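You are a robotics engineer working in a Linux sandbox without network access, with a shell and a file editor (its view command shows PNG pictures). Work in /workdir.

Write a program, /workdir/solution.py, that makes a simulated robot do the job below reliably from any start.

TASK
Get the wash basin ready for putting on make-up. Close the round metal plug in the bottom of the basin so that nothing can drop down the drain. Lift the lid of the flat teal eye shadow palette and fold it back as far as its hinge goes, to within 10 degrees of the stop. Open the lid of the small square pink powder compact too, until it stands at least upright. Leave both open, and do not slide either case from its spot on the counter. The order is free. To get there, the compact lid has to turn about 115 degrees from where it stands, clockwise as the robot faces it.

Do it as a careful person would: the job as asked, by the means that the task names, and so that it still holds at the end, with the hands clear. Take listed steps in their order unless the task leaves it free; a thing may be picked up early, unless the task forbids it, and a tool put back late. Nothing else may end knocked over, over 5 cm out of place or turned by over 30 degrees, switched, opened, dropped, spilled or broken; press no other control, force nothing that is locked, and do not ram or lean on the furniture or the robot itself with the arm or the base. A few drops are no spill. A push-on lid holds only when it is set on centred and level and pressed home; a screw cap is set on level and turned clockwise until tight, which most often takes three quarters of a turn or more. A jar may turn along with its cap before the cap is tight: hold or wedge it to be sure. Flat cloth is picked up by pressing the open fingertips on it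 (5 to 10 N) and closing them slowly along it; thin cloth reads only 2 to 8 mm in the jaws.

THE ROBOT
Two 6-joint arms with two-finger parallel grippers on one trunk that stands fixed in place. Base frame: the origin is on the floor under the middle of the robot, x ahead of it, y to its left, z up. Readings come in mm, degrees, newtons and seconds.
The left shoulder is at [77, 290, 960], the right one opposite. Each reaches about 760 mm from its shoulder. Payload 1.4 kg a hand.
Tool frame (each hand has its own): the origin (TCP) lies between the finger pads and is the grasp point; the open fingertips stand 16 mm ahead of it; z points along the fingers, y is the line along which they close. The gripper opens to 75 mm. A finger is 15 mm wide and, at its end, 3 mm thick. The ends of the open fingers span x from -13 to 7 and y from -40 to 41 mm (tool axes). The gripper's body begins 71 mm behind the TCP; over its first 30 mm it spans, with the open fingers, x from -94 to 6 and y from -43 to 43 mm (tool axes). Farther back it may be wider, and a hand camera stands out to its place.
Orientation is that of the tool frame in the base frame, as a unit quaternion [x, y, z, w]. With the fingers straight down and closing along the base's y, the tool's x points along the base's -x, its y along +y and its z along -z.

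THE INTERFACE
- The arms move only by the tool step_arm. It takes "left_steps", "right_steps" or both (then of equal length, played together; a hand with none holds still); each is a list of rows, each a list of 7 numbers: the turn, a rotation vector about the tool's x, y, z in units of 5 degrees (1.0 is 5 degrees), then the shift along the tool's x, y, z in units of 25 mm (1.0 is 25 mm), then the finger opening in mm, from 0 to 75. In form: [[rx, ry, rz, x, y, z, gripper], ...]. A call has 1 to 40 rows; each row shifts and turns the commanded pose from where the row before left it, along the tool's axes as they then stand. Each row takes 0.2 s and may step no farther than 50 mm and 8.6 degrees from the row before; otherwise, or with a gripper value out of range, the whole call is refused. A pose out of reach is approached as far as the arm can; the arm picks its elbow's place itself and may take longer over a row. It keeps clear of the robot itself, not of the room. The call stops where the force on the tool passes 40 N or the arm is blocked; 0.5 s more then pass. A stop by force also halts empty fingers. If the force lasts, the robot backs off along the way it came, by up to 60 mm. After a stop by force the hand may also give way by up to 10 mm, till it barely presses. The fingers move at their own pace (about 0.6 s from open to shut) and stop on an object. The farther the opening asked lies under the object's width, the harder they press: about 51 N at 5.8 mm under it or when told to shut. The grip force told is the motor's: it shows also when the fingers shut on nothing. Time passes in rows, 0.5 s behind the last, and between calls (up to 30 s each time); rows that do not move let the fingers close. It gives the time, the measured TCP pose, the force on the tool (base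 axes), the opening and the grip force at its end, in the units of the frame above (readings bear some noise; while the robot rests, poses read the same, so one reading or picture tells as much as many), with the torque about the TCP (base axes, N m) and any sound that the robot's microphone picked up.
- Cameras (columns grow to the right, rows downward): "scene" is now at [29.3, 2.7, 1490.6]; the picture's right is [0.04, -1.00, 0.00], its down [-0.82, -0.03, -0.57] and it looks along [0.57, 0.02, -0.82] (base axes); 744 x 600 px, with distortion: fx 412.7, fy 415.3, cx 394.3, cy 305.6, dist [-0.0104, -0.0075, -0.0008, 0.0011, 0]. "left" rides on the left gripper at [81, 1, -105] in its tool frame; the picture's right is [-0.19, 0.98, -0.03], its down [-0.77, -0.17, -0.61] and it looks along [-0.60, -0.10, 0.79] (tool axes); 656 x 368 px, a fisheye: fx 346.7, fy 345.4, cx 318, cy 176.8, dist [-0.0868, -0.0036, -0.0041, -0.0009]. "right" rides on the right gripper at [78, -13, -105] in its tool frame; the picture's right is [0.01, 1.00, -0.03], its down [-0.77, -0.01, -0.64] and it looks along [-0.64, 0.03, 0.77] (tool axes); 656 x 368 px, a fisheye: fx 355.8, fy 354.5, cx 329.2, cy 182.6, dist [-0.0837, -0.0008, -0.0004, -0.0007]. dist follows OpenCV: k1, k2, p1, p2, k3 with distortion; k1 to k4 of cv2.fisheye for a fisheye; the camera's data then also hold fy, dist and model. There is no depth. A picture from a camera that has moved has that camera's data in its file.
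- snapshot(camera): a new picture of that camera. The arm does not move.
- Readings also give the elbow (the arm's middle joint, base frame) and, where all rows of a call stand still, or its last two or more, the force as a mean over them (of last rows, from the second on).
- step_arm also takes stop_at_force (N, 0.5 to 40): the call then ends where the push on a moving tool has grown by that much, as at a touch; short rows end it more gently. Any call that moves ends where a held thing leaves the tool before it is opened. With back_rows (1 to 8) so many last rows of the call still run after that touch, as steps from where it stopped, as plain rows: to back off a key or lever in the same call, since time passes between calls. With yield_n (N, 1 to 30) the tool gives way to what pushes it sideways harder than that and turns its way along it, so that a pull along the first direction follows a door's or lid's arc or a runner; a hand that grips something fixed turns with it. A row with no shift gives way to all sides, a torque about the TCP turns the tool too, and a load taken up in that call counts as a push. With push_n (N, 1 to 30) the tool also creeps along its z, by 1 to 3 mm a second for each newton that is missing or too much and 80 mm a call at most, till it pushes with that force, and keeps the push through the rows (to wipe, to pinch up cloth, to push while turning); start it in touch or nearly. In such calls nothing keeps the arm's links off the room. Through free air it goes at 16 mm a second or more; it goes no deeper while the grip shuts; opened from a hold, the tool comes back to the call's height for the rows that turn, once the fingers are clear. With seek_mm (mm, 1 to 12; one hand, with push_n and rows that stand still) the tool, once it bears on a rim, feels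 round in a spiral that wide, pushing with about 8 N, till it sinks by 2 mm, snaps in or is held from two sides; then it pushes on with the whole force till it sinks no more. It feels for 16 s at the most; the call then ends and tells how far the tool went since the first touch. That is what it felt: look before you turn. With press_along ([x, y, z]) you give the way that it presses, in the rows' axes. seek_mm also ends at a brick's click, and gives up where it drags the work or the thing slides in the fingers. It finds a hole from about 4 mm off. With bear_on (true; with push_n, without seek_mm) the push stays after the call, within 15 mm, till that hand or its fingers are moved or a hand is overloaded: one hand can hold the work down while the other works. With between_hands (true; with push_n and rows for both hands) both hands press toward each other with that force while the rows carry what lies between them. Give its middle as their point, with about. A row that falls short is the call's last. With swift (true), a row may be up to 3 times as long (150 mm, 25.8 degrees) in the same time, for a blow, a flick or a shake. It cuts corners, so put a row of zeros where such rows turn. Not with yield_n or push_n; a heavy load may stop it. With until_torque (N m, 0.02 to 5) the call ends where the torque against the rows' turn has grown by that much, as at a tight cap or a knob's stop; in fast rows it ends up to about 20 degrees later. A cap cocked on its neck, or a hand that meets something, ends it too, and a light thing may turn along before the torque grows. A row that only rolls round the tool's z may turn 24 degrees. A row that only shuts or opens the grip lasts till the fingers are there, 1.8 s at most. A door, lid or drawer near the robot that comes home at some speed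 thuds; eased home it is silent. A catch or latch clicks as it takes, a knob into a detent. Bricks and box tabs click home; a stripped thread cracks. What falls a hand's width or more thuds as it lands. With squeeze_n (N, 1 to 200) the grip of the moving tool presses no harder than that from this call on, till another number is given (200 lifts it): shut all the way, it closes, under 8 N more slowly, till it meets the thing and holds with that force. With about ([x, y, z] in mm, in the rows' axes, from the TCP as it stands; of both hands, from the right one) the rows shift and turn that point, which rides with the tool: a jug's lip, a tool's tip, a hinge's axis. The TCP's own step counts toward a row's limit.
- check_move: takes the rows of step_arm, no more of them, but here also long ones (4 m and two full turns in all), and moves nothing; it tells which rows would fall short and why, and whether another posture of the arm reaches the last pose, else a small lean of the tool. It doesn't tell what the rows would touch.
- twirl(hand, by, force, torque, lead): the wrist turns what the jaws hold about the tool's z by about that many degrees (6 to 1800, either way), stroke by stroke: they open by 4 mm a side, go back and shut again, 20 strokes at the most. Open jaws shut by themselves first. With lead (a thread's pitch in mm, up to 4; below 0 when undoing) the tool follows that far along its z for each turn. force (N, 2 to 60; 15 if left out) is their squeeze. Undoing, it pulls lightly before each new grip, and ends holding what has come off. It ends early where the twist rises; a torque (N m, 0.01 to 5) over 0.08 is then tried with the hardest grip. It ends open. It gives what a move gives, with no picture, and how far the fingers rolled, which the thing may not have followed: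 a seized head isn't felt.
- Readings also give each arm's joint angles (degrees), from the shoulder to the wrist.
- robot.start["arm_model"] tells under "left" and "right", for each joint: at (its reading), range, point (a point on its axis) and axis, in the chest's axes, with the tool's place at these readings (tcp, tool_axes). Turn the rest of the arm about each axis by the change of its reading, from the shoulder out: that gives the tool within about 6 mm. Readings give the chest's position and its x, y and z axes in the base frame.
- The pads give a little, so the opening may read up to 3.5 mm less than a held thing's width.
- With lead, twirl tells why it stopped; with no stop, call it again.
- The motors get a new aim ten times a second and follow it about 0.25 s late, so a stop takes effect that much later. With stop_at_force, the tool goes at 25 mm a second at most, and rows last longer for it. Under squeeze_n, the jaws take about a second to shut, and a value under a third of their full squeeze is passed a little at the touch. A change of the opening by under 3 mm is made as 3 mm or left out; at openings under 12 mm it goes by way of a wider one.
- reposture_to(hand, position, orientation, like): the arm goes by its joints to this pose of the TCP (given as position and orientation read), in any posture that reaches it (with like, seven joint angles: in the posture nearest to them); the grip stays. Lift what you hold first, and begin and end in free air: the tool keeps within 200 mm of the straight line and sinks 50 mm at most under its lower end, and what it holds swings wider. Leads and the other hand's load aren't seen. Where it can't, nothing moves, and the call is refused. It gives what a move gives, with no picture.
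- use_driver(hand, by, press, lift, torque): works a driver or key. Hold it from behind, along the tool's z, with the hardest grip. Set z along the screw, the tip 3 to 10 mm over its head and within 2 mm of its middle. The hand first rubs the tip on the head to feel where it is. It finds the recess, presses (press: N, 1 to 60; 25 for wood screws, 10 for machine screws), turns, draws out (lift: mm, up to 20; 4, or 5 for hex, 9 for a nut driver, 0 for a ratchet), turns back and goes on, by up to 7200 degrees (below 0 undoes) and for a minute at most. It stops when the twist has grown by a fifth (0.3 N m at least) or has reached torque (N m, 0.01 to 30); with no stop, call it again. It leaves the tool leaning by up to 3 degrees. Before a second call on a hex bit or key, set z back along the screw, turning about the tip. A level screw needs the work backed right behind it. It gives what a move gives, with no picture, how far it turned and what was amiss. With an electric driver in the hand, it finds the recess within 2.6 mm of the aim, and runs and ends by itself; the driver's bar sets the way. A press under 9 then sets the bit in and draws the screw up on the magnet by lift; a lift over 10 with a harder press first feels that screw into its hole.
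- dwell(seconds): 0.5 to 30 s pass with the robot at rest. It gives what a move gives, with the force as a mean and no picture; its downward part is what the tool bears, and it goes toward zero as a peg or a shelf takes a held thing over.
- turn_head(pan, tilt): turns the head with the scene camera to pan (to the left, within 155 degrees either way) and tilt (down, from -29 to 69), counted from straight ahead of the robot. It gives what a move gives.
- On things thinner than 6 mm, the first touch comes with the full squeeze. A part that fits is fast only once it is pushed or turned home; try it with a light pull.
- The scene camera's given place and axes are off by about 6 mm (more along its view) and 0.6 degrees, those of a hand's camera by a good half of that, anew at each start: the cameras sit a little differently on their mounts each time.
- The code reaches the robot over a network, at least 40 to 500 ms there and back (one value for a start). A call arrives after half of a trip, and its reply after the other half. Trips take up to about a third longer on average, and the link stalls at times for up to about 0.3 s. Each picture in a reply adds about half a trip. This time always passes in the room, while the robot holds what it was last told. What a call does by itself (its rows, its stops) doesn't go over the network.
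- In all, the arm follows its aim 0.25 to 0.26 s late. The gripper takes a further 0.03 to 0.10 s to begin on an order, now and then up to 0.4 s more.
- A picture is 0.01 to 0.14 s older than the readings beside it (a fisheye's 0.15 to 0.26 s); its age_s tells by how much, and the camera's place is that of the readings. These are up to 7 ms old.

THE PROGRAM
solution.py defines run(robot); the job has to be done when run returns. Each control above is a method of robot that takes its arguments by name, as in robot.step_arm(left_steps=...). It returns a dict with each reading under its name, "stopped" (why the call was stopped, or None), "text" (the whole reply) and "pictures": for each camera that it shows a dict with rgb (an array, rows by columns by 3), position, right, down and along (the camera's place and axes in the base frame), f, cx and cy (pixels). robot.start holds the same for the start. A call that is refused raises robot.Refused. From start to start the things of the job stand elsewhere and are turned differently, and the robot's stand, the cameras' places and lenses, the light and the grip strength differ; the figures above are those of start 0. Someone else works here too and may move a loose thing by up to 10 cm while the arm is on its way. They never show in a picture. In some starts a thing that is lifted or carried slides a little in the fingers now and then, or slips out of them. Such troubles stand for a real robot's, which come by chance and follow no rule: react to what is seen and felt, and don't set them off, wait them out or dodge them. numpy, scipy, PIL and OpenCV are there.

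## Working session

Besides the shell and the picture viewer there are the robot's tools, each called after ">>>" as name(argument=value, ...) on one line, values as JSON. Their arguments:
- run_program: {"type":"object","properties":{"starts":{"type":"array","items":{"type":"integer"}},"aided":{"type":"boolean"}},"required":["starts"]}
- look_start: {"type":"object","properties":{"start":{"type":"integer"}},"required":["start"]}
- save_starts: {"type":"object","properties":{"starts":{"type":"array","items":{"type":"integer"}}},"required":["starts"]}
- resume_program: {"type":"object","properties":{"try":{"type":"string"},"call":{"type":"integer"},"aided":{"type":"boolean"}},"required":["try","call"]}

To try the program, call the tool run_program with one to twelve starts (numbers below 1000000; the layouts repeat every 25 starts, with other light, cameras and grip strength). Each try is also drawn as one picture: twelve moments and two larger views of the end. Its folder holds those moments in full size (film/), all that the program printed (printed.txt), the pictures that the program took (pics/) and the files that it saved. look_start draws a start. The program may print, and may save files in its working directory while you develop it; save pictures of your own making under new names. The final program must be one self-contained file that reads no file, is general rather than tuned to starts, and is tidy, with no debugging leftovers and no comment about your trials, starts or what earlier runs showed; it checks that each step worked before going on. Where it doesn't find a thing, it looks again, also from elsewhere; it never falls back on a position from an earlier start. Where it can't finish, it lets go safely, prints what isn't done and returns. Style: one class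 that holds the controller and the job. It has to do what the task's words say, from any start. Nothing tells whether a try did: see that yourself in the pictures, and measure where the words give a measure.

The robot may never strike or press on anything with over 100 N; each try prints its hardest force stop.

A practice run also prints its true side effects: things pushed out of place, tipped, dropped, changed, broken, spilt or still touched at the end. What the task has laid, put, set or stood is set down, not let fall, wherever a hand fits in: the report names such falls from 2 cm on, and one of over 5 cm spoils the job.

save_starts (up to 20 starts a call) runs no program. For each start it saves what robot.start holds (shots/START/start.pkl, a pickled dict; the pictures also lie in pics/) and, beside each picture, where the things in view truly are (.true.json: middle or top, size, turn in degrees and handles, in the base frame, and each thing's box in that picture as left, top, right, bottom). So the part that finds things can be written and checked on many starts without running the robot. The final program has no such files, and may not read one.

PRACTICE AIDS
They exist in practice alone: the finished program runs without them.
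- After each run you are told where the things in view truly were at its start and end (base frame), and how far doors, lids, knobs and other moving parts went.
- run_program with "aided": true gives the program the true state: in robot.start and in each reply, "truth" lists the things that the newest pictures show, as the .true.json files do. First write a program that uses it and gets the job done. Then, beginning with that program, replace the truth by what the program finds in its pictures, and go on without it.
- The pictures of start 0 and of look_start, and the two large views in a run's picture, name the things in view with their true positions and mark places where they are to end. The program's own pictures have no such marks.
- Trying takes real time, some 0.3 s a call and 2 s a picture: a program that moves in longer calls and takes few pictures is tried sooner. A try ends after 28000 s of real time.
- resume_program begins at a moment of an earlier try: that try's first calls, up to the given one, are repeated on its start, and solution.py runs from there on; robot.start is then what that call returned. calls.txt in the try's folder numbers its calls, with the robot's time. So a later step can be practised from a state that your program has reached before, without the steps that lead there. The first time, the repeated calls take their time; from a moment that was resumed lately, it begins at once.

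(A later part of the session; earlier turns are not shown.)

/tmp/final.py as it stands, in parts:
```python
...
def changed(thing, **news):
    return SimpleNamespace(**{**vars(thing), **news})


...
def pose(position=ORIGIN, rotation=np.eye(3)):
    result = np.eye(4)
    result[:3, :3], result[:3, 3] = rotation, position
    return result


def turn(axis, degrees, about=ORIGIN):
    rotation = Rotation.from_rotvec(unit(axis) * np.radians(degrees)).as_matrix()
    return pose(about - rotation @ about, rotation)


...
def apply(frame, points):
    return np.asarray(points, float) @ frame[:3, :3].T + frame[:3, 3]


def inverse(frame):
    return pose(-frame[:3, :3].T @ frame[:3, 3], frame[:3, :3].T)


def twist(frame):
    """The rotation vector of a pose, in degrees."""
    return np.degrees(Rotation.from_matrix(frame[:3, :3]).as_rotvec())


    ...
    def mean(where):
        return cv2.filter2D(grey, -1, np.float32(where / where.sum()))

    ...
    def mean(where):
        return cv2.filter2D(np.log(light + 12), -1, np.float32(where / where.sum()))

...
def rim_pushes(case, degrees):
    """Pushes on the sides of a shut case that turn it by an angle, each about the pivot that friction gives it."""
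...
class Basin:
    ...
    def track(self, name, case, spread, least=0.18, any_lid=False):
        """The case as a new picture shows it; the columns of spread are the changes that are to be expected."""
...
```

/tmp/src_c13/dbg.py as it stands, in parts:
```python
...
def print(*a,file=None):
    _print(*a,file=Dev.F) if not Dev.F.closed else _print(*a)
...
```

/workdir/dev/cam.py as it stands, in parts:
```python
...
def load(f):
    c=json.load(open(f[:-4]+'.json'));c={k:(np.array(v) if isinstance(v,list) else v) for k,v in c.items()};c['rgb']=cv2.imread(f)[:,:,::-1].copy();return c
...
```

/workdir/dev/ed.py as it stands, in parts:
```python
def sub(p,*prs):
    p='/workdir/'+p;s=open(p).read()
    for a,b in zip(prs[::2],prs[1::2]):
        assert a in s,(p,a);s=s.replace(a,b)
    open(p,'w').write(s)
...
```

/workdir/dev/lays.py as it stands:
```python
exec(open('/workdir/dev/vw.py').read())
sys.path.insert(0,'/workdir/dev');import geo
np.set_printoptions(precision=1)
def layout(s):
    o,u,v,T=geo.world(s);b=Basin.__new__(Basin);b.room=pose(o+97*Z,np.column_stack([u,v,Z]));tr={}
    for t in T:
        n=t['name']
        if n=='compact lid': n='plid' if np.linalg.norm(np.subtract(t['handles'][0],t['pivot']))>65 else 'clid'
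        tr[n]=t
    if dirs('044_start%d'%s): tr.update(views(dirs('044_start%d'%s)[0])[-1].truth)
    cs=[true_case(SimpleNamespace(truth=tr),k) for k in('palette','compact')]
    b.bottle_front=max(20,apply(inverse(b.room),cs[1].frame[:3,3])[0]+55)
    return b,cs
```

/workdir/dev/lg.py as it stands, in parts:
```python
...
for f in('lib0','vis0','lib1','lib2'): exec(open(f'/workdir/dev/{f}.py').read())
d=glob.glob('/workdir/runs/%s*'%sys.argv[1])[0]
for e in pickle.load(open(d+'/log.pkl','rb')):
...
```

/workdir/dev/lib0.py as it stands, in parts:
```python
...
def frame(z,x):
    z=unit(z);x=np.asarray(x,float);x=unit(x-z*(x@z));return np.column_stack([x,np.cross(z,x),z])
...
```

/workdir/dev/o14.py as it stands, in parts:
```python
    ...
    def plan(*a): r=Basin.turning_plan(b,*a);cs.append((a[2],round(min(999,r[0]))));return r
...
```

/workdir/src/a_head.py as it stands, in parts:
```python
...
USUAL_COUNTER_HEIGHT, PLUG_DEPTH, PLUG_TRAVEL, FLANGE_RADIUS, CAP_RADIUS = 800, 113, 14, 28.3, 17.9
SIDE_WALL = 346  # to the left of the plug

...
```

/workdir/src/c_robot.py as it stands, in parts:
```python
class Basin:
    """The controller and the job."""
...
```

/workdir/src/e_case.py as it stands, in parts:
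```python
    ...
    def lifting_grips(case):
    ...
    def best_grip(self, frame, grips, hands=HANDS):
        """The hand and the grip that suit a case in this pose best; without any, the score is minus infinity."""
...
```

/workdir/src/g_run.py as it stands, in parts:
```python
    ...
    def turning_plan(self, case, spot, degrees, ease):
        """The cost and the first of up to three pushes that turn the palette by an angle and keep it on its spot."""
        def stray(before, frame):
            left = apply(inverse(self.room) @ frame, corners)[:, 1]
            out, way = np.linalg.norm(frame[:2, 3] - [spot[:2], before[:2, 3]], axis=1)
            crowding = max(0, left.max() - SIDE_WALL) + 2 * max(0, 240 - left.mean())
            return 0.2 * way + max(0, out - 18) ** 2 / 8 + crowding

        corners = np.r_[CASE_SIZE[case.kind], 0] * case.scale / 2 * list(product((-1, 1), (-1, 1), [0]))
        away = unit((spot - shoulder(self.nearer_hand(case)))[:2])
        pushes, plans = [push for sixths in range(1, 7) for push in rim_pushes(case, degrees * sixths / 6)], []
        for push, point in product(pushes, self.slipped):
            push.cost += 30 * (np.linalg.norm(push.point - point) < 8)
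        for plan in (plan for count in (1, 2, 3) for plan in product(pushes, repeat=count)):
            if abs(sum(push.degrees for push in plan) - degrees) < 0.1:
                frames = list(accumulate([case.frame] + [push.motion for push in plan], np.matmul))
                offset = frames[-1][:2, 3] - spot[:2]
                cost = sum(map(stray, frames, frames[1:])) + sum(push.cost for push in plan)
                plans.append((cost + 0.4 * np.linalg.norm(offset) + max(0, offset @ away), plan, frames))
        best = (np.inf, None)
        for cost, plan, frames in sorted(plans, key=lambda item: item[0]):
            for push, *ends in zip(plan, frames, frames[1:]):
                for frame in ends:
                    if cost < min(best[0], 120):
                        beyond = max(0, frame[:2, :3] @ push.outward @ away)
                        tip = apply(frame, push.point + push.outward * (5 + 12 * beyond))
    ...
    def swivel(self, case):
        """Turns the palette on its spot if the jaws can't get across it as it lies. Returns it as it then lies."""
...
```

View /workdir/dev/t.png

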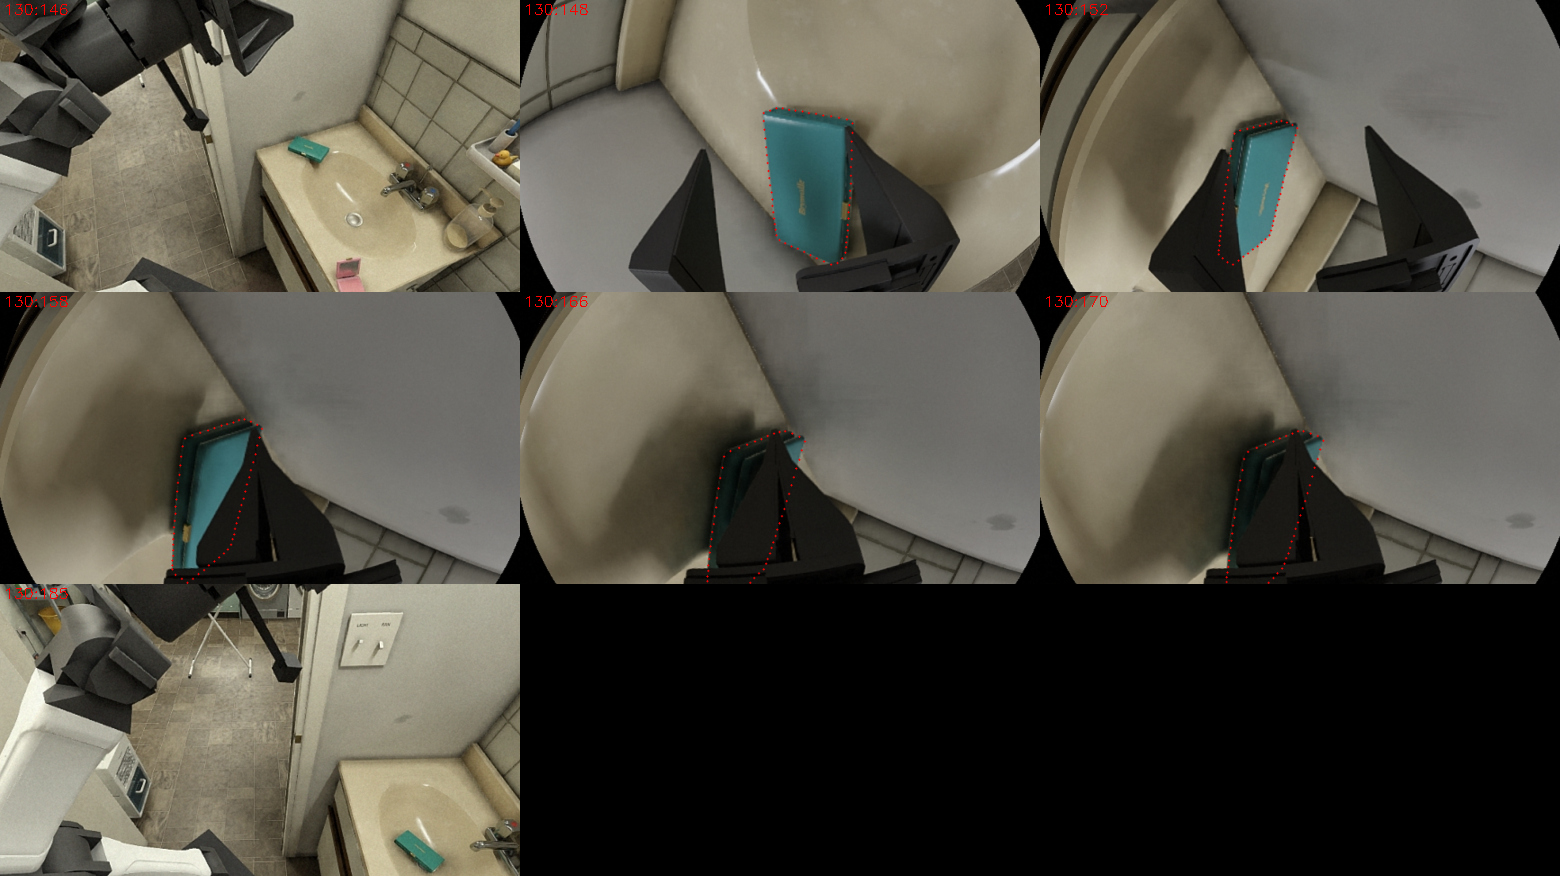

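```bash
cd /workdir && cat > dev/slide.py <<'E'
exec(open('/workdir/dev/vw.py').read())
import pickle,re,glob
for d in sorted(glob.glob('runs/09[0-4]_*')):
    T=open(d+'/track.txt').read()
    if '\nAT ' not in T: continue
    L=pickle.load(open(d+'/log.pkl','rb'));st=pickle.loads(list(L['marks'].values())[-1][1])
    if 'palette' not in st['homes']: continue
    h=st['homes']['palette'];R=inverse(st['room']);print(d,'home',(R@h.frame)[:2,3].round(),'yaw',twist(R@h.frame)[2].round())
    for l in T.split('\n'):
        n=[float(x) for x in re.findall(r'-?\d+\.?\d*',l)]
        if l.startswith('AT '): f=pose([n[0],n[1],0])@h.frame@turn(Z,n[2]);at=(R@f)[:2,3].round()
        if 'PLAN' in l:
            deg=n[6]-twist(inverse(h.frame)@f)[2];p=min(rim_pushes(h,deg),key=lambda p:np.linalg.norm(p.point[:2]-n[2:4]))
            s=apply(p.motion,p.point)-p.point
            print('   at',at,'deg %.0f'%deg,n[2:4],'travel %.0f'%np.linalg.norm(s),'slid',apply(R@f,s)[:2].round())
E
python dev/slide.py
```

```text
runs/090_start30 home [-58. 267.] yaw 125.0
   at [-58. 267.] deg 34 [66.0, 20.0] travel 59 slid [-68. 209.]
   at [-58. 267.] deg -20 [53.0, 36.0] travel 35 slid [-34. 292.]
   at [-39. 273.] deg -34 [-52.0, -35.0] travel 58 slid [-95. 258.]
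   at [-41. 269.] deg -14 [-37.0, -36.0] travel 23 slid [-64. 273.]
   at [-75. 294.] deg -14 [-66.0, 19.0] travel 25 slid [-64. 316.]
   at [-74. 294.] deg -14 [-53.0, -35.0] travel 24 slid [-84. 317.]
   at [-76. 304.] deg 14 [-66.0, -20.0] travel 25 slid [-62. 283.]
   at [-61. 303.] deg 14 [-66.0, -19.0] travel 25 slid [-45. 284.]
   at [-46. 299.] deg 14 [-20.0, 35.0] travel 26 slid [-53. 275.]
runs/090_start41 home [-18. 279.] yaw 7.0
   at [-18. 279.] deg 14 [-65.0, -19.0] travel 25 slid [ -1. 261.]
   at [  2. 286.] deg 14 [-36.0, 35.0] travel 23 slid [ -3. 263.]
   at [  2. 270.] deg 14 [-36.0, 35.0] travel 23 slid [  1. 247.]
   at [  6. 260.] deg 7 [20.0, -35.0] travel 13 slid [  6. 273.]
runs/090_start49 home [-24. 266.] yaw -35.0
   at [-24. 266.] deg 33 [-64.0, -19.0] travel 57 slid [-14. 209.]
   at [-24. 266.] deg -28 [64.0, -19.0] travel 49 slid [-72. 255.]
   at [-24. 266.] deg 33 [-64.0, -19.0] travel 57 slid [-14. 209.]
   at [-24. 266.] deg -28 [64.0, -19.0] travel 49 slid [-72. 255.]
   at [-25. 264.] deg 29 [-64.0, -19.0] travel 50 slid [-12. 215.]
   at [-25. 264.] deg -31 [64.0, -19.0] travel 54 slid [-76. 247.]
   at [  1. 255.] deg 19 [-35.0, 34.0] travel 31 slid [-16. 229.]
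   at [ -5. 244.] deg 14 [19.0, -34.0] travel 26 slid [  4. 269.]
runs/091_start73 home [-75. 244.] yaw 113.0
   at [-75. 244.] deg 25 [-56.0, 38.0] travel 44 slid [-32. 254.]
   at [-75. 244.] deg -30 [-56.0, -38.0] travel 52 slid [-121.  218.]
   at [-89. 252.] deg -15 [21.0, 38.0] travel 27 slid [-63. 260.]
   at [-69. 253.] deg -14 [-56.0, -38.0] travel 25 slid [-93. 256.]
runs/092_start103 home [-57. 271.] yaw 101.0
   at [-57. 271.] deg -7 [20.0, 36.0] travel 13 slid [-47. 279.]
   at [-33. 271.] deg -34 [-36.0, -35.0] travel 56 slid [-87. 257.]
runs/092_start104 home [-166.  273.] yaw 9.0
   at [-168.  282.] deg 14 [-56.0, 38.0] travel 25 slid [-173.  258.]
   at [-168.  282.] deg -42 [56.0, 38.0] travel 73 slid [-161.  210.]
runs/092_start105 home [-55. 272.] yaw 126.0
   at [-55. 272.] deg 34 [68.0, 20.0] travel 60 slid [-65. 213.]
   at [-55. 272.] deg -20 [-68.0, 20.0] travel 36 slid [-90. 273.]
   at [-43. 241.] deg 40 [-55.0, 37.0] travel 69 slid [ -3. 297.]
   at [-41. 271.] deg 14 [37.0, -36.0] travel 23 slid [-51. 250.]
   at [-42. 266.] deg 14 [54.0, -36.0] travel 24 slid [-46. 242.]
runs/092_start111 home [-21. 285.] yaw -21.0
   at [-21. 285.] deg 29 [-64.0, -19.0] travel 50 slid [ -3. 238.]
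   at [-21. 285.] deg -29 [52.0, 35.0] travel 50 slid [-34. 238.]
   at [-36. 268.] deg -26 [-52.0, -35.0] travel 44 slid [-11. 305.]
runs/093_start114 home [-66. 285.] yaw 26.0
runs/093_start116 home [-14. 286.] yaw 7.0
   at [-14. 286.] deg 14 [-66.0, -20.0] travel 25 slid [  2. 267.]
   at [ -3. 290.] deg 14 [-53.0, 36.0] travel 24 slid [ -5. 266.]
   at [ -2. 282.] deg 14 [-53.0, 36.0] travel 24 slid [  0. 258.]
   at [  7. 257.] deg 14 [20.0, -36.0] travel 26 slid [  9. 283.]
runs/093_start118 home [ 25. 260.] yaw -46.0
   at [ 25. 260.] deg 32 [-69.0, -20.0] travel 57 slid [ 23. 203.]
   at [ 25. 260.] deg -23 [69.0, -20.0] travel 41 slid [-15. 256.]
   at [ 33. 251.] deg 16 [55.0, -37.0] travel 28 slid [ 52. 272.]
   at [ 35. 260.] deg 23 [-38.0, 37.0] travel 38 slid [ 14. 229.]
   at [ 31. 259.] deg 8 [38.0, -37.0] travel 13 slid [ 38. 270.]
   at [ 30. 269.] deg 14 [-37.0, 36.0] travel 23 slid [ 22. 247.]
runs/093_start123 home [-71. 236.] yaw 112.0
   at [-71. 236.] deg 26 [-56.0, 37.0] travel 45 slid [-27. 246.]
   at [-71. 236.] deg -25 [38.0, 37.0] travel 41 slid [-40. 263.]
   at [-48. 244.] deg -14 [-20.0, -37.0] travel 25 slid [-73. 238.]
   at [-43. 228.] deg 56 [38.0, -37.0] travel 90 slid [-123.  269.]
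   at [-43. 228.] deg -14 [-20.0, -37.0] travel 25 slid [-68. 227.]
   at [-58. 225.] deg 39 [-70.0, -21.0] travel 69 slid [-32. 289.]
runs/094_start124 home [-24. 264.] yaw -35.0
   at [-24. 264.] deg 33 [-65.0, -19.0] travel 57 slid [-14. 208.]
   at [-24. 264.] deg -28 [65.0, -19.0] travel 49 slid [-71. 254.]
   at [-14. 258.] deg 24 [-36.0, 35.0] travel 39 slid [-46. 234.]
   at [-25. 244.] deg 24 [51.0, -34.0] travel 41 slid [-10. 282.]
runs/094_start130 home [-53. 275.] yaw 125.0
   at [-53. 275.] deg 46 [68.0, 20.0] travel 80 slid [-59. 195.]
   at [-53. 275.] deg -20 [-68.0, 20.0] travel 36 slid [-88. 276.]
```

```bash
cd /workdir && cp -r src /tmp/src_c14 && python - <<'E'
exec(open('dev/ed.py').read())
sub('src/g_run.py',
"2 * max(0, 240 - left.mean())\n            return 0.2 * way + max(0, out - 18) ** 2 / 8 + crowding\n",
"""2 * max(0, BOWL_SIDE + 30 - left.mean())
            return 0.2 * way + max(0, out - 18) ** 2 / 8 + crowding

        def risk(push):  # instead of turning, the palette may slide along with the fingers and into the bowl
            slid = apply(inverse(self.room) @ case.frame, apply(push.motion, push.point) - push.point)
            return 4 * max(0, BOWL_SIDE + 22 - slid[1])
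""",
"cost = sum(map(stray, frames, frames[1:])) + sum(push.cost for push in plan)",
"cost = risk(plan[0]) + sum(map(stray, frames, frames[1:])) + sum(push.cost for push in plan)")
sub('src/a_head.py',"SIDE_WALL = 346  # to the left of the plug","BOWL_SIDE, SIDE_WALL = 210, 346  # to the left of the plug")
E
src/mk j8; grep -l turning_plan dev/*.py; cat dev/vw.py | head -20; sed -n 1,40p src/c_robot.py
```

```text
undefined: set() unused: {'time'}
dev/o14.py
import glob,pickle,sys
exec(''.join(open(f).read() for f in sorted(glob.glob('/workdir/src/[a-z]_*.py'))))
np.set_printoptions(precision=1,suppress=True,linewidth=200)
def dirs(pat): return sorted(glob.glob('/workdir/runs/'+pat+('' if '_' in pat else '_*')),key=lambda d:(d.split('_start')[0],int(d.split('start')[-1])))
def views(d):
    out=[SimpleNamespace(**v) for v in pickle.load(open(d+'/views.pkl','rb'))]
    for v in out: v.rgb=v.rgb.astype(np.float32);v.tag=d.split('start')[-1]+':'+str(v.n)
    return out
def pix(v,P): return project(v,apply(inverse(v.camera),P))
def bgr(v): return np.ascontiguousarray(v.rgb[...,::-1].astype(np.uint8))
def crop(im,c,w,h,s=1):
    M=np.array([[s,0,w/2-s*c[0]],[0,s,h/2-s*c[1]]],float);return cv2.warpAffine(im,M,(w,h),flags=cv2.INTER_CUBIC),M
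def dots(im,uv,col=(0,0,255),M=None,r=1):
    for p in np.reshape(uv,(-1,2)):
        if M is not None: p=M@np.r_[p,1]
        if np.abs(p).max()<5000: cv2.circle(im,(int(round(p[0])),int(round(p[1]))),r,col,-1)
def sheet(ims,cols,tags=None,out='/workdir/dev/t.png'):
    ims=[i.copy() for i in ims]
    for i,t in zip(ims,tags or []): cv2.putText(i,str(t),(3,14),0,.5,(0,0,255),1)
    while len(ims)%cols: ims.append(ims[0]*0)


class Basin:
    """The controller and the job."""

    def __init__(self, robot):
        self.robot = robot
        self.state = dict(robot.start)
        self.aim = {hand: self.tool(hand) for hand in HANDS}
        self.opening = {hand: 75.0 for hand in HANDS}
        self.way = {hand: np.zeros(6) for hand in HANDS}  # the sense in which each joint has last turned
        self.mount = {}  # by hand: the camera's pose in the tool frame
        self.held = {}  # by hand: the case that it holds, in the tool frame
        self.exits = {}  # by hand: the way out for fingers that are at a case
        self.seen = self.first_view = self.untouched = self.room = None
        self.bottle_front = 20  # how far behind the plug the soap bottle may begin
        self.homes = {}  # by kind: the case before it was first touched
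        self.lids = {}  # by kind: how far the case on the counter is open
        self.slipped = []  # points of the palette's rim where a push has failed
        self.tries_left = 0
        self.chance = np.random.default_rng(0)

    # ---- readings

    def tool(self, hand):
        return pose(self.state[hand + "_position"], Rotation.from_quat(self.state[hand + "_orientation"]).as_matrix())

    def joints(self, hand):
        read = np.delete(self.state[hand + "_joint angles"], 2)
        return read + np.clip(joints_for(hand, self.tool(hand)) - read, -0.3, 0.3) / 3

    def width(self, hand):
        return self.state[hand + "_gripper_width"]

    def lag(self, hand):
        """How far each joint stays behind its aim."""
        return joints_for(hand, self.aim[hand]) - self.joints(hand)

    def check_holds(self):
        lost = [self.held.pop(hand) for hand, held in list(self.held.items()) if self.width(hand) < 0.6 * held.width]
```

```bash
cd /workdir && cat dev/o14.py; nproc
```

```text
exec(open('/workdir/dev/lays.py').read())
import time
_sp=side_push
def side_push(r,d,p,o,m): return changed(_sp(r,d,p,o,m),motion=m[-1] if m else 0)
for s in map(int,sys.argv[1:]):
    b,(c,_)=layout(s);b.held={};b.homes={'palette':c};b.aim={'left':pose()};t=time.time();cur=[c];cs=[]
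    def plan(*a): r=Basin.turning_plan(b,*a);cs.append((a[2],round(min(999,r[0]))));return r
    def approach(case,p):
        if p.score==-np.inf: raise RuntimeError
        f=case.frame@p.motion;cur[0]=changed(case,frame=f);r=inverse(b.room)@f;q=joints_for('left',case.frame@p.frame);q2=joints_for('left',case.frame@p.later[-1])
        print(s,cs[-2:],apply(p.frame,TIP),'s%.0f g%.0f'%(min(b.slack(q),b.slack(q2)),min(b.clearance('left',q),b.clearance('left',q2))),'->',r[:2,3],(f-c.frame)[:2,3],twist(inverse(c.frame)@f)[2].round(),round(max(-99,b.best_grip(f,b.lifting_grips(c)).score)),'%.0fs'%(time.time()-t));return case
    b.turning_plan=plan;b.approach=approach;b.settle=b.move=b.withdraw=b.travel=lambda *a,**k:0;b.spot=lambda k:cur[0]
    try: b.swivel(c)
    except RuntimeError: print(s,'stuck')
2
```

```bash
cd /workdir && cat dev/lays.py; cat > dev/o15.py <<'E'
# o15 RUN... : turning pushes replayed offline; end-face pushes slide by a share
exec(open('/workdir/dev/lays.py').read())
import time,os
SL=float(os.environ.get('SL',0))
_sp=side_push
def side_push(r,d,p,o,m): return changed(_sp(r,d,p,o,m),motion=m[-1] if m else 0,point=p,outward=o)
for s in sys.argv[1:]:
    d=glob.glob('/workdir/runs/%s'%s)[0];L=pickle.load(open(d+'/log.pkl','rb'));st=pickle.loads(list(L['marks'].values())[-1][1])
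    b,_=layout(int(s.split('start')[1])%25);c=st['homes']['palette'];b.room=st['room'];b.slipped=[];b.held={};b.homes={'palette':c};b.aim={'left':pose()};t=time.time();cur=[c];cs=[]
    def plan(*a): r=Basin.turning_plan(b,*a);cs.append((float(a[2]),round(min(999,r[0]))));return r
    def approach(case,p):
        if p.score==-np.inf: raise RuntimeError
        m=p.motion;end=apply(m,p.point);a=twist(m)[2]*(1-SL*(abs(p.outward[0])>.5))
        f=case.frame@pose(end-p.point)@turn(Z,a,p.point);cur[0]=changed(case,frame=f);r=inverse(b.room)@f
        print(s,cs[-2:],p.point[:2].round(),'->',r[:2,3].round(),twist(inverse(c.frame)@f)[2].round(),round(max(-99,b.best_grip(f,b.lifting_grips(c)).score)),'%.0fs'%(time.time()-t));cs.clear();return case
    b.turning_plan=plan;b.approach=approach;b.settle=b.move=b.withdraw=b.travel=lambda *a,**k:0;b.spot=lambda k:cur[0];b.tool=lambda h:pose()
    try: b.swivel(c);print(s,'end',cs)
    except RuntimeError: print(s,'stuck')
E
(SL=0 timeout 500 python dev/o15.py 094_start130 092_start105 094_start124 > /tmp/a.txt 2>&1 &  SL=0.5 timeout 500 python dev/o15.py 094_start130 093_start118 090_start49 > /tmp/b.txt 2>&1; wait); cat /tmp/a.txt /tmp/b.txt
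```

```text
exec(open('/workdir/dev/vw.py').read())
sys.path.insert(0,'/workdir/dev');import geo
np.set_printoptions(precision=1)
def layout(s):
    o,u,v,T=geo.world(s);b=Basin.__new__(Basin);b.room=pose(o+97*Z,np.column_stack([u,v,Z]));tr={}
    for t in T:
        n=t['name']
        if n=='compact lid': n='plid' if np.linalg.norm(np.subtract(t['handles'][0],t['pivot']))>65 else 'clid'
        tr[n]=t
    if dirs('044_start%d'%s): tr.update(views(dirs('044_start%d'%s)[0])[-1].truth)
    cs=[true_case(SimpleNamespace(truth=tr),k) for k in('palette','compact')]
    b.bottle_front=max(20,apply(inverse(b.room),cs[1].frame[:3,3])[0]+55)
    return b,cs
094_start130 [(69.0, 84), (-59.0, 82)] [-68.  20.] -> [-64. 280.] -20.0 -99 18s
094_start130 [(-39.0, 56)] [-54. -37.] -> [-77. 279.] -39.0 -17 25s
094_start130 [(-19.0, 34)] [20. 37.] -> [-54. 280.] -58.0 -4 30s
094_start130 end []
092_start105 [(69.0, 78), (-59.0, 77)] [-68.  20.] -> [-66. 277.] -20.0 -99 17s
092_start105 [(-39.0, 52)] [-54. -37.] -> [-79. 276.] -39.0 -36 25s
092_start105 [(-19.0, 32)] [20. 37.] -> [-56. 277.] -58.0 -7 30s
092_start105 end []
094_start124 [(49.0, 52), (-84.0, 83)] [ 52. -35.] -> [-18. 275.] 16.0 -99 17s
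094_start124 [(34.0, 51)] [-65. -19.] -> [ -8. 264.] 39.0 -20 26s
094_start124 [(14.0, 35)] [-36.  35.] -> [-10. 252.] 53.0 -1 31s
094_start124 end []
094_start130 [(69.0, 84), (-59.0, 82)] [-68.  20.] -> [-76. 279.] -10.0 -99 18s
094_start130 [(-49.0, 92)] [54. 37.] -> [-44. 279.] -59.0 4 27s
094_start130 end []
093_start118 [(64.0, 56), (-69.0, 66)] [ 55. -37.] -> [ 34. 272.] 21.0 -99 18s
093_start118 [(44.0, 49)] [-69. -20.] -> [ 44. 247.] 32.0 -99 26s
093_start118 [(29.0, 60)] [ 38. -37.] -> [ 47. 254.] 42.0 -99 34s
093_start118 [(24.0, 62)] [ 21. -37.] -> [ 48. 259.] 46.0 -99 41s
093_start118 [(19.0, 58)] [-38.  37.] -> [ 47. 244.] 65.0 4 48s
093_start118 end []
090_start49 [(49.0, 52), (-84.0, 92)] [ 51. -35.] -> [-19. 276.] 16.0 -99 17s
090_start49 [(34.0, 49)] [-64. -19.] -> [ -6. 252.] 28.0 -58 26s
090_start49 [(14.0, 42)] [ 35. -35.] -> [ -2. 264.] 42.0 -25 32s
090_start49 [(14.0, 49)] [-35.  35.] -> [ -3. 252.] 56.0 -4 37s
090_start49 end []
```

>>> run_program(starts=[130,105,30,124,118,116], aided=true)

```text
start 130: the program ran to its end; ended at 203 s after 97 calls; force stops 0; side effects: palette was pushed out of place; picture: runs/095_start130/film.png
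truly, at the start (base frame, mm): basin stopper middle [613.0, -42.0, 701.0], slid to 14.0 (shut 0.0, open 14.0); compact lid middle [751.0, 192.0, 816.0], turned to -0.0 degrees (shut 0.0, open 115.0); compact lid middle [317.0, -75.0, 814.0], turned to -0.0 degrees (shut 0.0, open 115.0); powder compact middle [318.0, -75.0, 805.0], turned -54.0 degrees; tip-out tray middle [492.0, 125.0, 666.0], turned to -0.0 degrees (shut 0.0, open 40.0); soap pump middle [585.0, -295.0, 973.0], slid to -0.0 (shut 0.0, open 12.0); soap bottle middle [580.0, -300.0, 876.0], turned -169.0 degrees; small rubber duck middle [626.0, -263.0, 1059.0], turned -163.0 degrees; bath soap box middle [588.0, -319.0, 1056.0], turned -133.0 degrees
truly, at the end (base frame, mm): basin stopper middle [613.0, -42.0, 701.0], slid to 14.0 (shut 0.0, open 14.0); compact lid middle [656.0, 34.0, 713.0], turned to -0.0 degrees (shut 0.0, open 115.0); compact lid middle [317.0, -75.0, 814.0], turned to -0.0 degrees (shut 0.0, open 115.0); bathroom light switch middle [640.0, 385.0, 1204.0], turned to 50.0 degrees (shut 0.0, open 50.0); toothbrush middle [673.0, -258.0, 1131.0], turned -43.0 degrees; fan switch middle [678.0, 349.0, 1194.0], turned to -0.0 degrees (shut 0.0, open 50.0); bath soap box middle [588.0, -319.0, 1056.0], turned -133.0 degrees; small rubber duck middle [626.0, -263.0, 1059.0], turned -163.0 degrees; right mirror door middle [549.0, -297.0, 1729.0], slid to 0.0 (shut 0.0, open 225.0)
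truly, parts that move: basin stopper slides from 0 (shut) to 14 (open) mm: 14 at the start, 14 to 14 on the way, 14 at the end; compact lid turns from 0 (shut) to 115 (open) degrees: -0 at the start, -0 to -0 on the way, -0 at the end; compact lid turns from 0 (shut) to 115 (open) degrees: -0 at the start, -0 to -0 on the way, -0 at the end; tip-out tray turns from 0 (shut) to 40 (open) degrees: -0 at the start, -0 to -0 on the way, -0 at the end; soap pump slides from 0 (shut) to 12 (open) mm: -0 at the start, -0 to -0 on the way, -0 at the end; bathroom light switch turns from 0 (shut) to 50 (open) degrees: 50 at the start, 50 to 50 on the way, 50 at the end; fan switch turns from 0 (shut) to 50 (open) degrees: -0 at the start, -0 to -0 on the way, -0 at the end; right mirror door slides from 0 (shut) to 225 (open) mm: 0 at the start, 0 to 0 on the way, 0 at the end

start 105: the program ran to its end; ended at 903 s after 272 calls; force stops 1, the hardest at 56 N; side effects: palette was pushed out of place; picture: runs/095_start105/film.png
truly, at the start (base frame, mm): basin stopper middle [613.0, -42.0, 701.0], slid to 14.0 (shut 0.0, open 14.0); compact lid middle [751.0, 192.0, 816.0], turned to -0.0 degrees (shut 0.0, open 115.0); compact lid middle [317.0, -76.0, 814.0], turned to -0.0 degrees (shut 0.0, open 115.0); powder compact middle [318.0, -75.0, 805.0], turned -54.0 degrees; soap pump middle [585.0, -295.0, 973.0], slid to -0.0 (shut 0.0, open 12.0); soap bottle middle [579.0, -300.0, 876.0], turned -169.0 degrees; bath soap box middle [588.0, -319.0, 1056.0], turned -133.0 degrees; small rubber duck middle [626.0, -263.0, 1059.0], turned -163.0 degrees; tip-out tray middle [492.0, 125.0, 666.0], turned to -0.0 degrees (shut 0.0, open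 40.0); cold basin tap middle [668.0, -207.0, 847.0], turned to 0.0 degrees (shut 0.0, open 120.0); toothbrush middle [673.0, -258.0, 1131.0], turned -43.0 degrees; drain lift rod middle [718.0, -178.0, 870.0], slid to -0.0 (shut 0.0, open 20.0)
truly, at the end (base frame, mm): basin stopper middle [613.0, -42.0, 701.0], slid to 13.1 (shut 0.0, open 14.0); compact lid middle [656.0, 34.0, 714.0], turned to -0.0 degrees (shut 0.0, open 115.0); compact lid middle [317.0, -76.0, 814.0], turned to -0.0 degrees (shut 0.0, open 115.0); bathroom light switch middle [640.0, 385.0, 1204.0], turned to 50.0 degrees (shut 0.0, open 50.0); toothbrush middle [673.0, -258.0, 1131.0], turned -43.0 degrees; fan switch middle [678.0, 349.0, 1194.0], turned to -0.0 degrees (shut 0.0, open 50.0); bath soap box middle [588.0, -319.0, 1056.0], turned -133.0 degrees; small rubber duck middle [626.0, -263.0, 1059.0], turned -163.0 degrees; right mirror door middle [549.0, -297.0, 1729.0], slid to 0.0 (shut 0.0, open 225.0)
truly, parts that move: basin stopper slides from 0 (shut) to 14 (open) mm: 14 at the start, 13.1 to 14 on the way, 13.1 at the end; compact lid turns from 0 (shut) to 115 (open) degrees: -0 at the start, -0 to -0 on the way, -0 at the end; compact lid turns from 0 (shut) to 115 (open) degrees: -0 at the start, -0 to -0 on the way, -0 at the end; soap pump slides from 0 (shut) to 12 (open) mm: -0 at the start, -0 to -0 on the way, -0 at the end; tip-out tray turns from 0 (shut) to 40 (open) degrees: -0 at the start, -0 to -0 on the way, -0 at the end; cold basin tap turns from 0 (shut) to 120 (open) degrees: 0 at the start, 0 to 0 on the way, 0 at the end; drain lift rod slides from 0 (shut) to 20 (open) mm: -0 at the start, -0 to 1.3 on the way, 1.3 at the end; bathroom light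 switch turns from 0 (shut) to 50 (open) degrees: 50 at the start, 50 to 50 on the way, 50 at the end

start 30: the program ran to its end; ended at 479 s after 294 calls; force stops 0; side effects: none; picture: runs/095_start30/film.png
truly, at the start (base frame, mm): basin stopper middle [613.0, -42.0, 701.0], slid to 14.0 (shut 0.0, open 14.0); compact lid middle [751.0, 192.0, 816.0], turned to -0.0 degrees (shut 0.0, open 115.0); compact lid middle [317.0, -75.0, 814.0], turned to -0.0 degrees (shut 0.0, open 115.0); powder compact middle [318.0, -75.0, 805.0], turned -54.0 degrees; soap pump middle [585.0, -295.0, 973.0], slid to -0.0 (shut 0.0, open 12.0); soap bottle middle [580.0, -300.0, 876.0], turned -169.0 degrees; bath soap box middle [588.0, -319.0, 1056.0], turned -133.0 degrees; small rubber duck middle [626.0, -263.0, 1059.0], turned -163.0 degrees; tip-out tray middle [492.0, 125.0, 666.0], turned to -0.0 degrees (shut 0.0, open 40.0); toothbrush middle [673.0, -258.0, 1131.0], turned -43.0 degrees
truly, at the end (base frame, mm): basin stopper middle [613.0, -42.0, 701.0], slid to 14.0 (shut 0.0, open 14.0); compact lid middle [822.0, 166.0, 847.0], turned to 100.1 degrees (shut 0.0, open 115.0); compact lid middle [317.0, -75.0, 814.0], turned to -0.0 degrees (shut 0.0, open 115.0); bathroom light switch middle [640.0, 385.0, 1204.0], turned to 50.0 degrees (shut 0.0, open 50.0); toothbrush middle [673.0, -258.0, 1131.0], turned -43.0 degrees; fan switch middle [678.0, 349.0, 1194.0], turned to -0.0 degrees (shut 0.0, open 50.0); bath soap box middle [588.0, -319.0, 1056.0], turned -133.0 degrees; small rubber duck middle [626.0, -263.0, 1059.0], turned -163.0 degrees; right mirror door middle [549.0, -297.0, 1729.0], slid to 0.0 (shut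 0.0, open 225.0)
truly, parts that move: basin stopper slides from 0 (shut) to 14 (open) mm: 14 at the start, 14 to 14 on the way, 14 at the end; compact lid turns from 0 (shut) to 115 (open) degrees: -0 at the start, -0 to -0 on the way, -0 at the end; compact lid turns from 0 (shut) to 115 (open) degrees: -0 at the start, -0 to -0 on the way, -0 at the end; soap pump slides from 0 (shut) to 12 (open) mm: -0 at the start, -0 to -0 on the way, -0 at the end; tip-out tray turns from 0 (shut) to 40 (open) degrees: -0 at the start, -0 to -0 on the way, -0 at the end; bathroom light switch turns from 0 (shut) to 50 (open) degrees: 50 at the start, 50 to 50 on the way, 50 at the end; fan switch turns from 0 (shut) to 50 (open) degrees: -0 at the start, -0 to -0 on the way, -0 at the end; right mirror door slides from 0 (shut) to 225 (open) mm: 0 at the start, 0 to 0 on the way, 0 at the end

start 124: the program ran to its end; ended at 582 s after 296 calls; force stops 0; side effects: none; picture: runs/095_start124/film.png
truly, at the start (base frame, mm): basin stopper middle [623.0, -31.0, 706.0], slid to 14.0 (shut 0.0, open 14.0); compact lid middle [766.0, 190.0, 820.0], turned to -0.0 degrees (shut 0.0, open 115.0); compact lid middle [371.0, -82.0, 819.0], turned to -0.0 degrees (shut 0.0, open 115.0); powder compact middle [371.0, -82.0, 809.0], turned 7.0 degrees; soap pump middle [565.0, -241.0, 978.0], slid to -0.0 (shut 0.0, open 12.0); soap bottle middle [563.0, -248.0, 880.0], turned -134.0 degrees; tip-out tray middle [490.0, 127.0, 670.0], turned to -0.0 degrees (shut 0.0, open 40.0); bath soap box middle [617.0, -310.0, 1060.0], turned -129.0 degrees; small rubber duck middle [650.0, -251.0, 1064.0], turned -159.0 degrees; bathroom light switch middle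 [620.0, 396.0, 1208.0], turned to 50.0 degrees (shut 0.0, open 50.0); cold basin tap middle [689.0, -192.0, 852.0], turned to 0.0 degrees (shut 0.0, open 120.0); fan switch middle [661.0, 363.0, 1199.0], turned to -0.0 degrees (shut 0.0, open 50.0); toothbrush middle [697.0, -243.0, 1135.0], turned -39.0 degrees; drain lift rod middle [737.0, -160.0, 875.0], slid to -0.0 (shut 0.0, open 20.0)
truly, at the end (base frame, mm): basin stopper middle [623.0, -31.0, 706.0], slid to 14.0 (shut 0.0, open 14.0); compact lid middle [721.0, 180.0, 848.0], turned to 115.0 degrees (shut 0.0, open 115.0); compact lid middle [371.0, -82.0, 819.0], turned to -0.0 degrees (shut 0.0, open 115.0); bathroom light switch middle [620.0, 396.0, 1208.0], turned to 50.0 degrees (shut 0.0, open 50.0); fan switch middle [661.0, 363.0, 1199.0], turned to -0.0 degrees (shut 0.0, open 50.0); toothbrush middle [697.0, -243.0, 1135.0], turned -39.0 degrees; bath soap box middle [617.0, -310.0, 1060.0], turned -129.0 degrees; small rubber duck middle [650.0, -251.0, 1064.0], turned -159.0 degrees; soap pump middle [565.0, -241.0, 978.0], slid to -0.0 (shut 0.0, open 12.0)
truly, parts that move: basin stopper slides from 0 (shut) to 14 (open) mm: 14 at the start, 14 to 14 on the way, 14 at the end; compact lid turns from 0 (shut) to 115 (open) degrees: -0 at the start, -0 to -0 on the way, -0 at the end; compact lid turns from 0 (shut) to 115 (open) degrees: -0 at the start, -0 to -0 on the way, -0 at the end; soap pump slides from 0 (shut) to 12 (open) mm: -0 at the start, -0 to -0 on the way, -0 at the end; tip-out tray turns from 0 (shut) to 40 (open) degrees: -0 at the start, -0 to -0 on the way, -0 at the end; bathroom light switch turns from 0 (shut) to 50 (open) degrees: 50 at the start, 50 to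 50 on the way, 50 at the end; cold basin tap turns from 0 (shut) to 120 (open) degrees: 0 at the start, 0 to 0 on the way, 0 at the end; fan switch turns from 0 (shut) to 50 (open) degrees: -0 at the start, -0 to -0 on the way, -0 at the end

start 118: the program ran to its end; ended at 191 s after 91 calls; force stops 0; side effects: none; picture: runs/095_start118/film.png
truly, at the start (base frame, mm): basin stopper middle [552.0, -23.0, 710.0], slid to 14.0 (shut 0.0, open 14.0); compact lid middle [758.0, 135.0, 825.0], turned to -0.0 degrees (shut 0.0, open 115.0); compact lid middle [314.0, -96.0, 822.0], turned to -0.0 degrees (shut 0.0, open 115.0); soap pump middle [468.0, -222.0, 982.0], slid to -0.0 (shut 0.0, open 12.0); powder compact middle [315.0, -96.0, 813.0], turned -102.0 degrees; soap bottle middle [462.0, -226.0, 885.0], turned -173.0 degrees; bath soap box middle [507.0, -298.0, 1065.0], turned -137.0 degrees; small rubber duck middle [549.0, -244.0, 1068.0], turned -167.0 degrees; cold basin tap middle [595.0, -191.0, 856.0], turned to 0.0 degrees (shut 0.0, open 120.0); toothbrush middle [596.0, -243.0, 1140.0], turned -47.0 degrees; tip-out tray middle [444.0, 152.0, 674.0], turned to -0.0 degrees (shut 0.0, open 40.0); drain lift rod middle [647.0, -166.0, 879.0], slid to -0.0 (shut 0.0, open 20.0); hot basin tap middle [676.0, -117.0, 856.0], turned to 0.0 degrees (shut 0.0, open 120.0); sprayer trigger middle [232.0, -425.0, 694.0], turned to -0.0 degrees (shut 0.0, open 9.0); bidet sprayer middle [263.0, -444.0, 674.0], turned 133.0 degrees
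truly, at the end (base frame, mm): basin stopper middle [552.0, -23.0, 710.0], slid to 14.0 (shut 0.0, open 14.0); compact lid middle [790.0, 108.0, 823.0], turned to -0.0 degrees (shut 0.0, open 115.0); compact lid middle [314.0, -96.0, 822.0], turned to -0.0 degrees (shut 0.0, open 115.0); toothbrush middle [596.0, -243.0, 1140.0], turned -47.0 degrees; bath soap box middle [507.0, -298.0, 1065.0], turned -137.0 degrees; small rubber duck middle [549.0, -244.0, 1068.0], turned -167.0 degrees; soap pump middle [468.0, -222.0, 982.0], slid to -0.0 (shut 0.0, open 12.0); bathroom light switch middle [611.0, 400.0, 1212.0], turned to 50.0 degrees (shut 0.0, open 50.0); fan switch middle [646.0, 362.0, 1203.0], turned to -0.0 degrees (shut 0.0, open 50.0); right mirror door middle [469.0, -273.0, 1738.0], slid to 0.0 (shut 0.0, open 225.0)
truly, parts that move: basin stopper slides from 0 (shut) to 14 (open) mm: 14 at the start, 14 to 14 on the way, 14 at the end; compact lid turns from 0 (shut) to 115 (open) degrees: -0 at the start, -0 to -0 on the way, -0 at the end; compact lid turns from 0 (shut) to 115 (open) degrees: -0 at the start, -0 to -0 on the way, -0 at the end; soap pump slides from 0 (shut) to 12 (open) mm: -0 at the start, -0 to -0 on the way, -0 at the end; cold basin tap turns from 0 (shut) to 120 (open) degrees: 0 at the start, 0 to 0 on the way, 0 at the end; tip-out tray turns from 0 (shut) to 40 (open) degrees: -0 at the start, -0 to -0 on the way, -0 at the end; drain lift rod slides from 0 (shut) to 20 (open) mm: -0 at the start, -0 to -0 on the way, -0 at the end; hot basin tap turns from 0 (shut) to 120 (open) degrees: 0 at the start, 0 to 0 on the way, 0 at the end

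start 116: the program ran to its end; ended at 554 s after 342 calls; force stops 0; side effects: none; picture: runs/095_start116/film.png
truly, at the start (base frame, mm): basin stopper middle [576.0, -60.0, 710.0], slid to 14.0 (shut 0.0, open 14.0); compact lid middle [758.0, 151.0, 823.0], turned to -0.0 degrees (shut 0.0, open 115.0); compact lid middle [348.0, -150.0, 822.0], turned to -0.0 degrees (shut 0.0, open 115.0); powder compact middle [348.0, -149.0, 813.0], turned -12.0 degrees; soap pump middle [550.0, -286.0, 981.0], slid to -0.0 (shut 0.0, open 12.0); soap bottle middle [543.0, -287.0, 884.0], turned 152.0 degrees; bath soap box middle [540.0, -336.0, 1064.0], turned -135.0 degrees; small rubber duck middle [580.0, -281.0, 1067.0], turned -165.0 degrees; cold basin tap middle [625.0, -227.0, 856.0], turned to 0.0 degrees (shut 0.0, open 120.0); toothbrush middle [628.0, -278.0, 1139.0], turned -45.0 degrees; tip-out tray middle [461.0, 111.0, 674.0], turned to -0.0 degrees (shut 0.0, open 40.0); sprayer trigger middle [271.0, -473.0, 694.0], turned to -0.0 degrees (shut 0.0, open 9.0); hot basin tap middle [703.0, -149.0, 856.0], turned to 0.0 degrees (shut 0.0, open 120.0)
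truly, at the end (base frame, mm): basin stopper middle [576.0, -60.0, 710.0], slid to 14.0 (shut 0.0, open 14.0); compact lid middle [734.0, 106.0, 850.0], turned to 114.6 degrees (shut 0.0, open 115.0); compact lid middle [348.0, -150.0, 822.0], turned to -0.0 degrees (shut 0.0, open 115.0); bathroom light switch middle [619.0, 365.0, 1212.0], turned to 50.0 degrees (shut 0.0, open 50.0); fan switch middle [656.0, 328.0, 1202.0], turned to -0.0 degrees (shut 0.0, open 50.0); toothbrush middle [628.0, -278.0, 1139.0], turned -45.0 degrees; bath soap box middle [540.0, -336.0, 1064.0], turned -135.0 degrees; right mirror door middle [502.0, -313.0, 1737.0], slid to 0.0 (shut 0.0, open 225.0); small rubber duck middle [580.0, -281.0, 1067.0], turned -165.0 degrees
truly, parts that move: basin stopper slides from 0 (shut) to 14 (open) mm: 14 at the start, 14 to 14 on the way, 14 at the end; compact lid turns from 0 (shut) to 115 (open) degrees: -0 at the start, -0 to -0 on the way, -0 at the end; compact lid turns from 0 (shut) to 115 (open) degrees: -0 at the start, -0 to -0 on the way, -0 at the end; soap pump slides from 0 (shut) to 12 (open) mm: -0 at the start, -0 to -0 on the way, -0 at the end; cold basin tap turns from 0 (shut) to 120 (open) degrees: 0 at the start, 0 to 0 on the way, 0 at the end; tip-out tray turns from 0 (shut) to 40 (open) degrees: -0 at the start, -0 to -0 on the way, -0 at the end; sprayer trigger turns from 0 (shut) to 9 (open) degrees: -0 at the start, -0 to -0 on the way, -0 at the end; hot basin tap turns from 0 (shut) to 120 (open) degrees: 0 at the start, 0 to 0 on the way, 0 at the end
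```

```bash
cd /workdir; dev/tr 095 | awk '!(/^AT/ && s[$0]++)' | cut -c1-130
```

```text
== runs/095_start105 272 903.3 s step_arm
ROOM [ 3.9 19.   2. ] 1.0
AT [0. 0.] 0.0 true -0 off [0. 0. 0.] yaw 0
  PLAN 69 cost 79 [68. 20.] to [ -8. -12.] 23.0
  PLAN -59 cost 82 [-68.  20.] to [-5. 11.] -20.0
AT [-13. -22.] 11.0 true -0 off [-12. -22.   0.] yaw 11
  PLAN 54.0 cost 63 [-55.  37.] to [ 10. -13.] 47.0
224 TEXT stopped in row 7 (left hand): the force on the tool passed its limit at 56 N (the readings are from after the stop); the 
Trying again: palette, as the left fingers don't get round the palette.
Trying again: palette, as the palette is nowhere to be seen.
Not done: palette, as a pose is out of reach.
== runs/095_start116 342 554.4 s step_arm
ROOM [ 9.2 -1.1 -7. ] -0.1
  PLAN 14 cost 25 [-66. -20.] to [ 3. -8.] 14.0
AT [11. -5.] 2.0 true -0 off [11. -5. -1.] yaw 2
  PLAN 14.0 cost 55 [-53.  36.] to [  6. -13.] 16.0
AT [  5. -14.] 15.0 true -0 off [  4. -15.   2.] yaw 16
  PLAN 14.0 cost 32 [-36.  36.] to [ -2. -23.] 29.0
SETTING (0, 55, -1) 119 20
Trying again, as the right hand has missed the palette.
DOWN palette 119
SEEN palette lid 117 [11.  1.] 4.0 true 115 off [ 9. -3. -1.] yaw 1
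== runs/095_start118 91 191.2 s step_arm
ROOM [-4.2 -3.6 -7. ] 0.0
  PLAN 64 cost 56 [ 55. -37.] to [14.  2.] 21.0
  PLAN -69 cost 66 [ 69. -20.] to [-6. 13.] -23.0
AT [20. -1.] 17.0 true -0 off [21. -2. -3.] yaw 17
  PLAN 49.0 cost 71 [-69. -21.] to [ 17. -10.] 33.0
AT [ 32. -28.] 29.0 true -0 off [ 32. -28.  -3.] yaw 28
Trying again: palette, as the palette is out of the fingers' reach.
Trying again: palette, as the palette is out of the fingers' reach.
Not done: palette, as the palette is out of the fingers' reach.
== runs/095_start124 296 581.9 s step_arm
ROOM [-5.3 -3.1 -3. ] 0.4
  PLAN 49 cost 52 [ 52. -35.] to [11.  5.] 16.0
  PLAN -84 cost 83 [ 65. -19.] to [-12.  13.] -28.0
AT [17.  2.] 15.0 true -0 off [17.  2.  0.] yaw 14
  PLAN 29.0 cost 64 [-64. -19.] to [ 18. -17.] 44.0
AT [ 30. -15.] 30.0 true -0 off [ 28. -14.   0.] yaw 30
  PLAN 19.0 cost 102 [-35.  34.] to [ 17. -25.] 49.0
AT [ 14. -21.] 42.0 true -0 off [ 12. -20.   0.] yaw 42
  PLAN 14.0 cost 59 [-35.  34.] to [  6. -30.] 56.0
178 TEXT left hand out of reach, approached as far as the arm can: row 10 (row 10: the arm is stretched; short by 5.0 mm and 0.0 d
SETTING (0, 35, -1) 119 15
DOWN palette 119
SEEN palette lid 117 [1. 4.] -2.0 true 115 off [ 4.  3. -1.] yaw 1
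== runs/095_start130 97 202.9 s step_arm
ROOM [1.1 0.3 2. ] -0.5
  PLAN 69 cost 84 [68. 20.] to [ -9. -11.] 23.0
  PLAN -59 cost 82 [-68.  20.] to [-5. 11.] -20.0
AT [-0.  7.] -5.0 true -0 off [-1.  6.  0.] yaw -6
  PLAN -54.0 cost 82 [-54. -36.] to [-21.  20.] -41.0
AT [-181. -159.] -18.0 true -0 off [ -95. -158. -103.] yaw -9
Trying again: palette, as the palette is out of the fingers' reach.
Trying again: palette, as the palette is out of the fingers' reach.
AT [-181. -160.] -18.0 true -0 off [ -95. -158. -103.] yaw -9
Not done: palette, as the palette is out of the fingers' reach.
== runs/095_start30 294 479.4 s step_arm
ROOM [ 13.5 -14.    2. ] -0.0
  PLAN 69 cost 75 [-53.  36.] to [ 8. -0.] 12.0
  PLAN -59 cost 55 [53. 36.] to [13. -4.] -20.0
AT [ 16. -10.] -23.0 true -0 off [ 15. -10.   0.] yaw -25
  PLAN -34.0 cost 24 [-52. -35.] to [0. 8.] -57.0
AT [ 14. -11.] -65.0 true -0 off [ 15. -11.   0.] yaw -66
  PLAN -14.0 cost 18 [-20. -36.] to [6. 5.] -79.0
SETTING (0, 10, -1) 45 -35
DOWN palette 45
SEEN palette lid 33 [ 8. -3.] 1.0 true 34 off [ -1. -13.  -1.] yaw 1
SPREAD
  WAY [  0.  -29.4  16.4] [ 17.4 -82.6 -53.6] [  0.  -32.6  50.3] score -82
281 TEXT left hand out of reach, approached as far as the arm can: row 4 (row 4: the arm is stretched; short by 8.0 mm and 1.0 deg
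SEEN palette lid 103 [ 35. -23.] 18.0 true 100 off [ 25. -33.  -1.] yaw 16
Trying again: palette, as it stands off its spot.
SEEN palette lid 103 [ 35. -23.] 17.0 true 100 off [ 25. -33.  -1.] yaw 16
Trying again: palette, as it stands off its spot.
SEEN palette lid 103 [ 35. -23.] 17.0 true 100 off [ 25. -33.  -1.] yaw 16
Not done: palette, as it stands off its spot.
```

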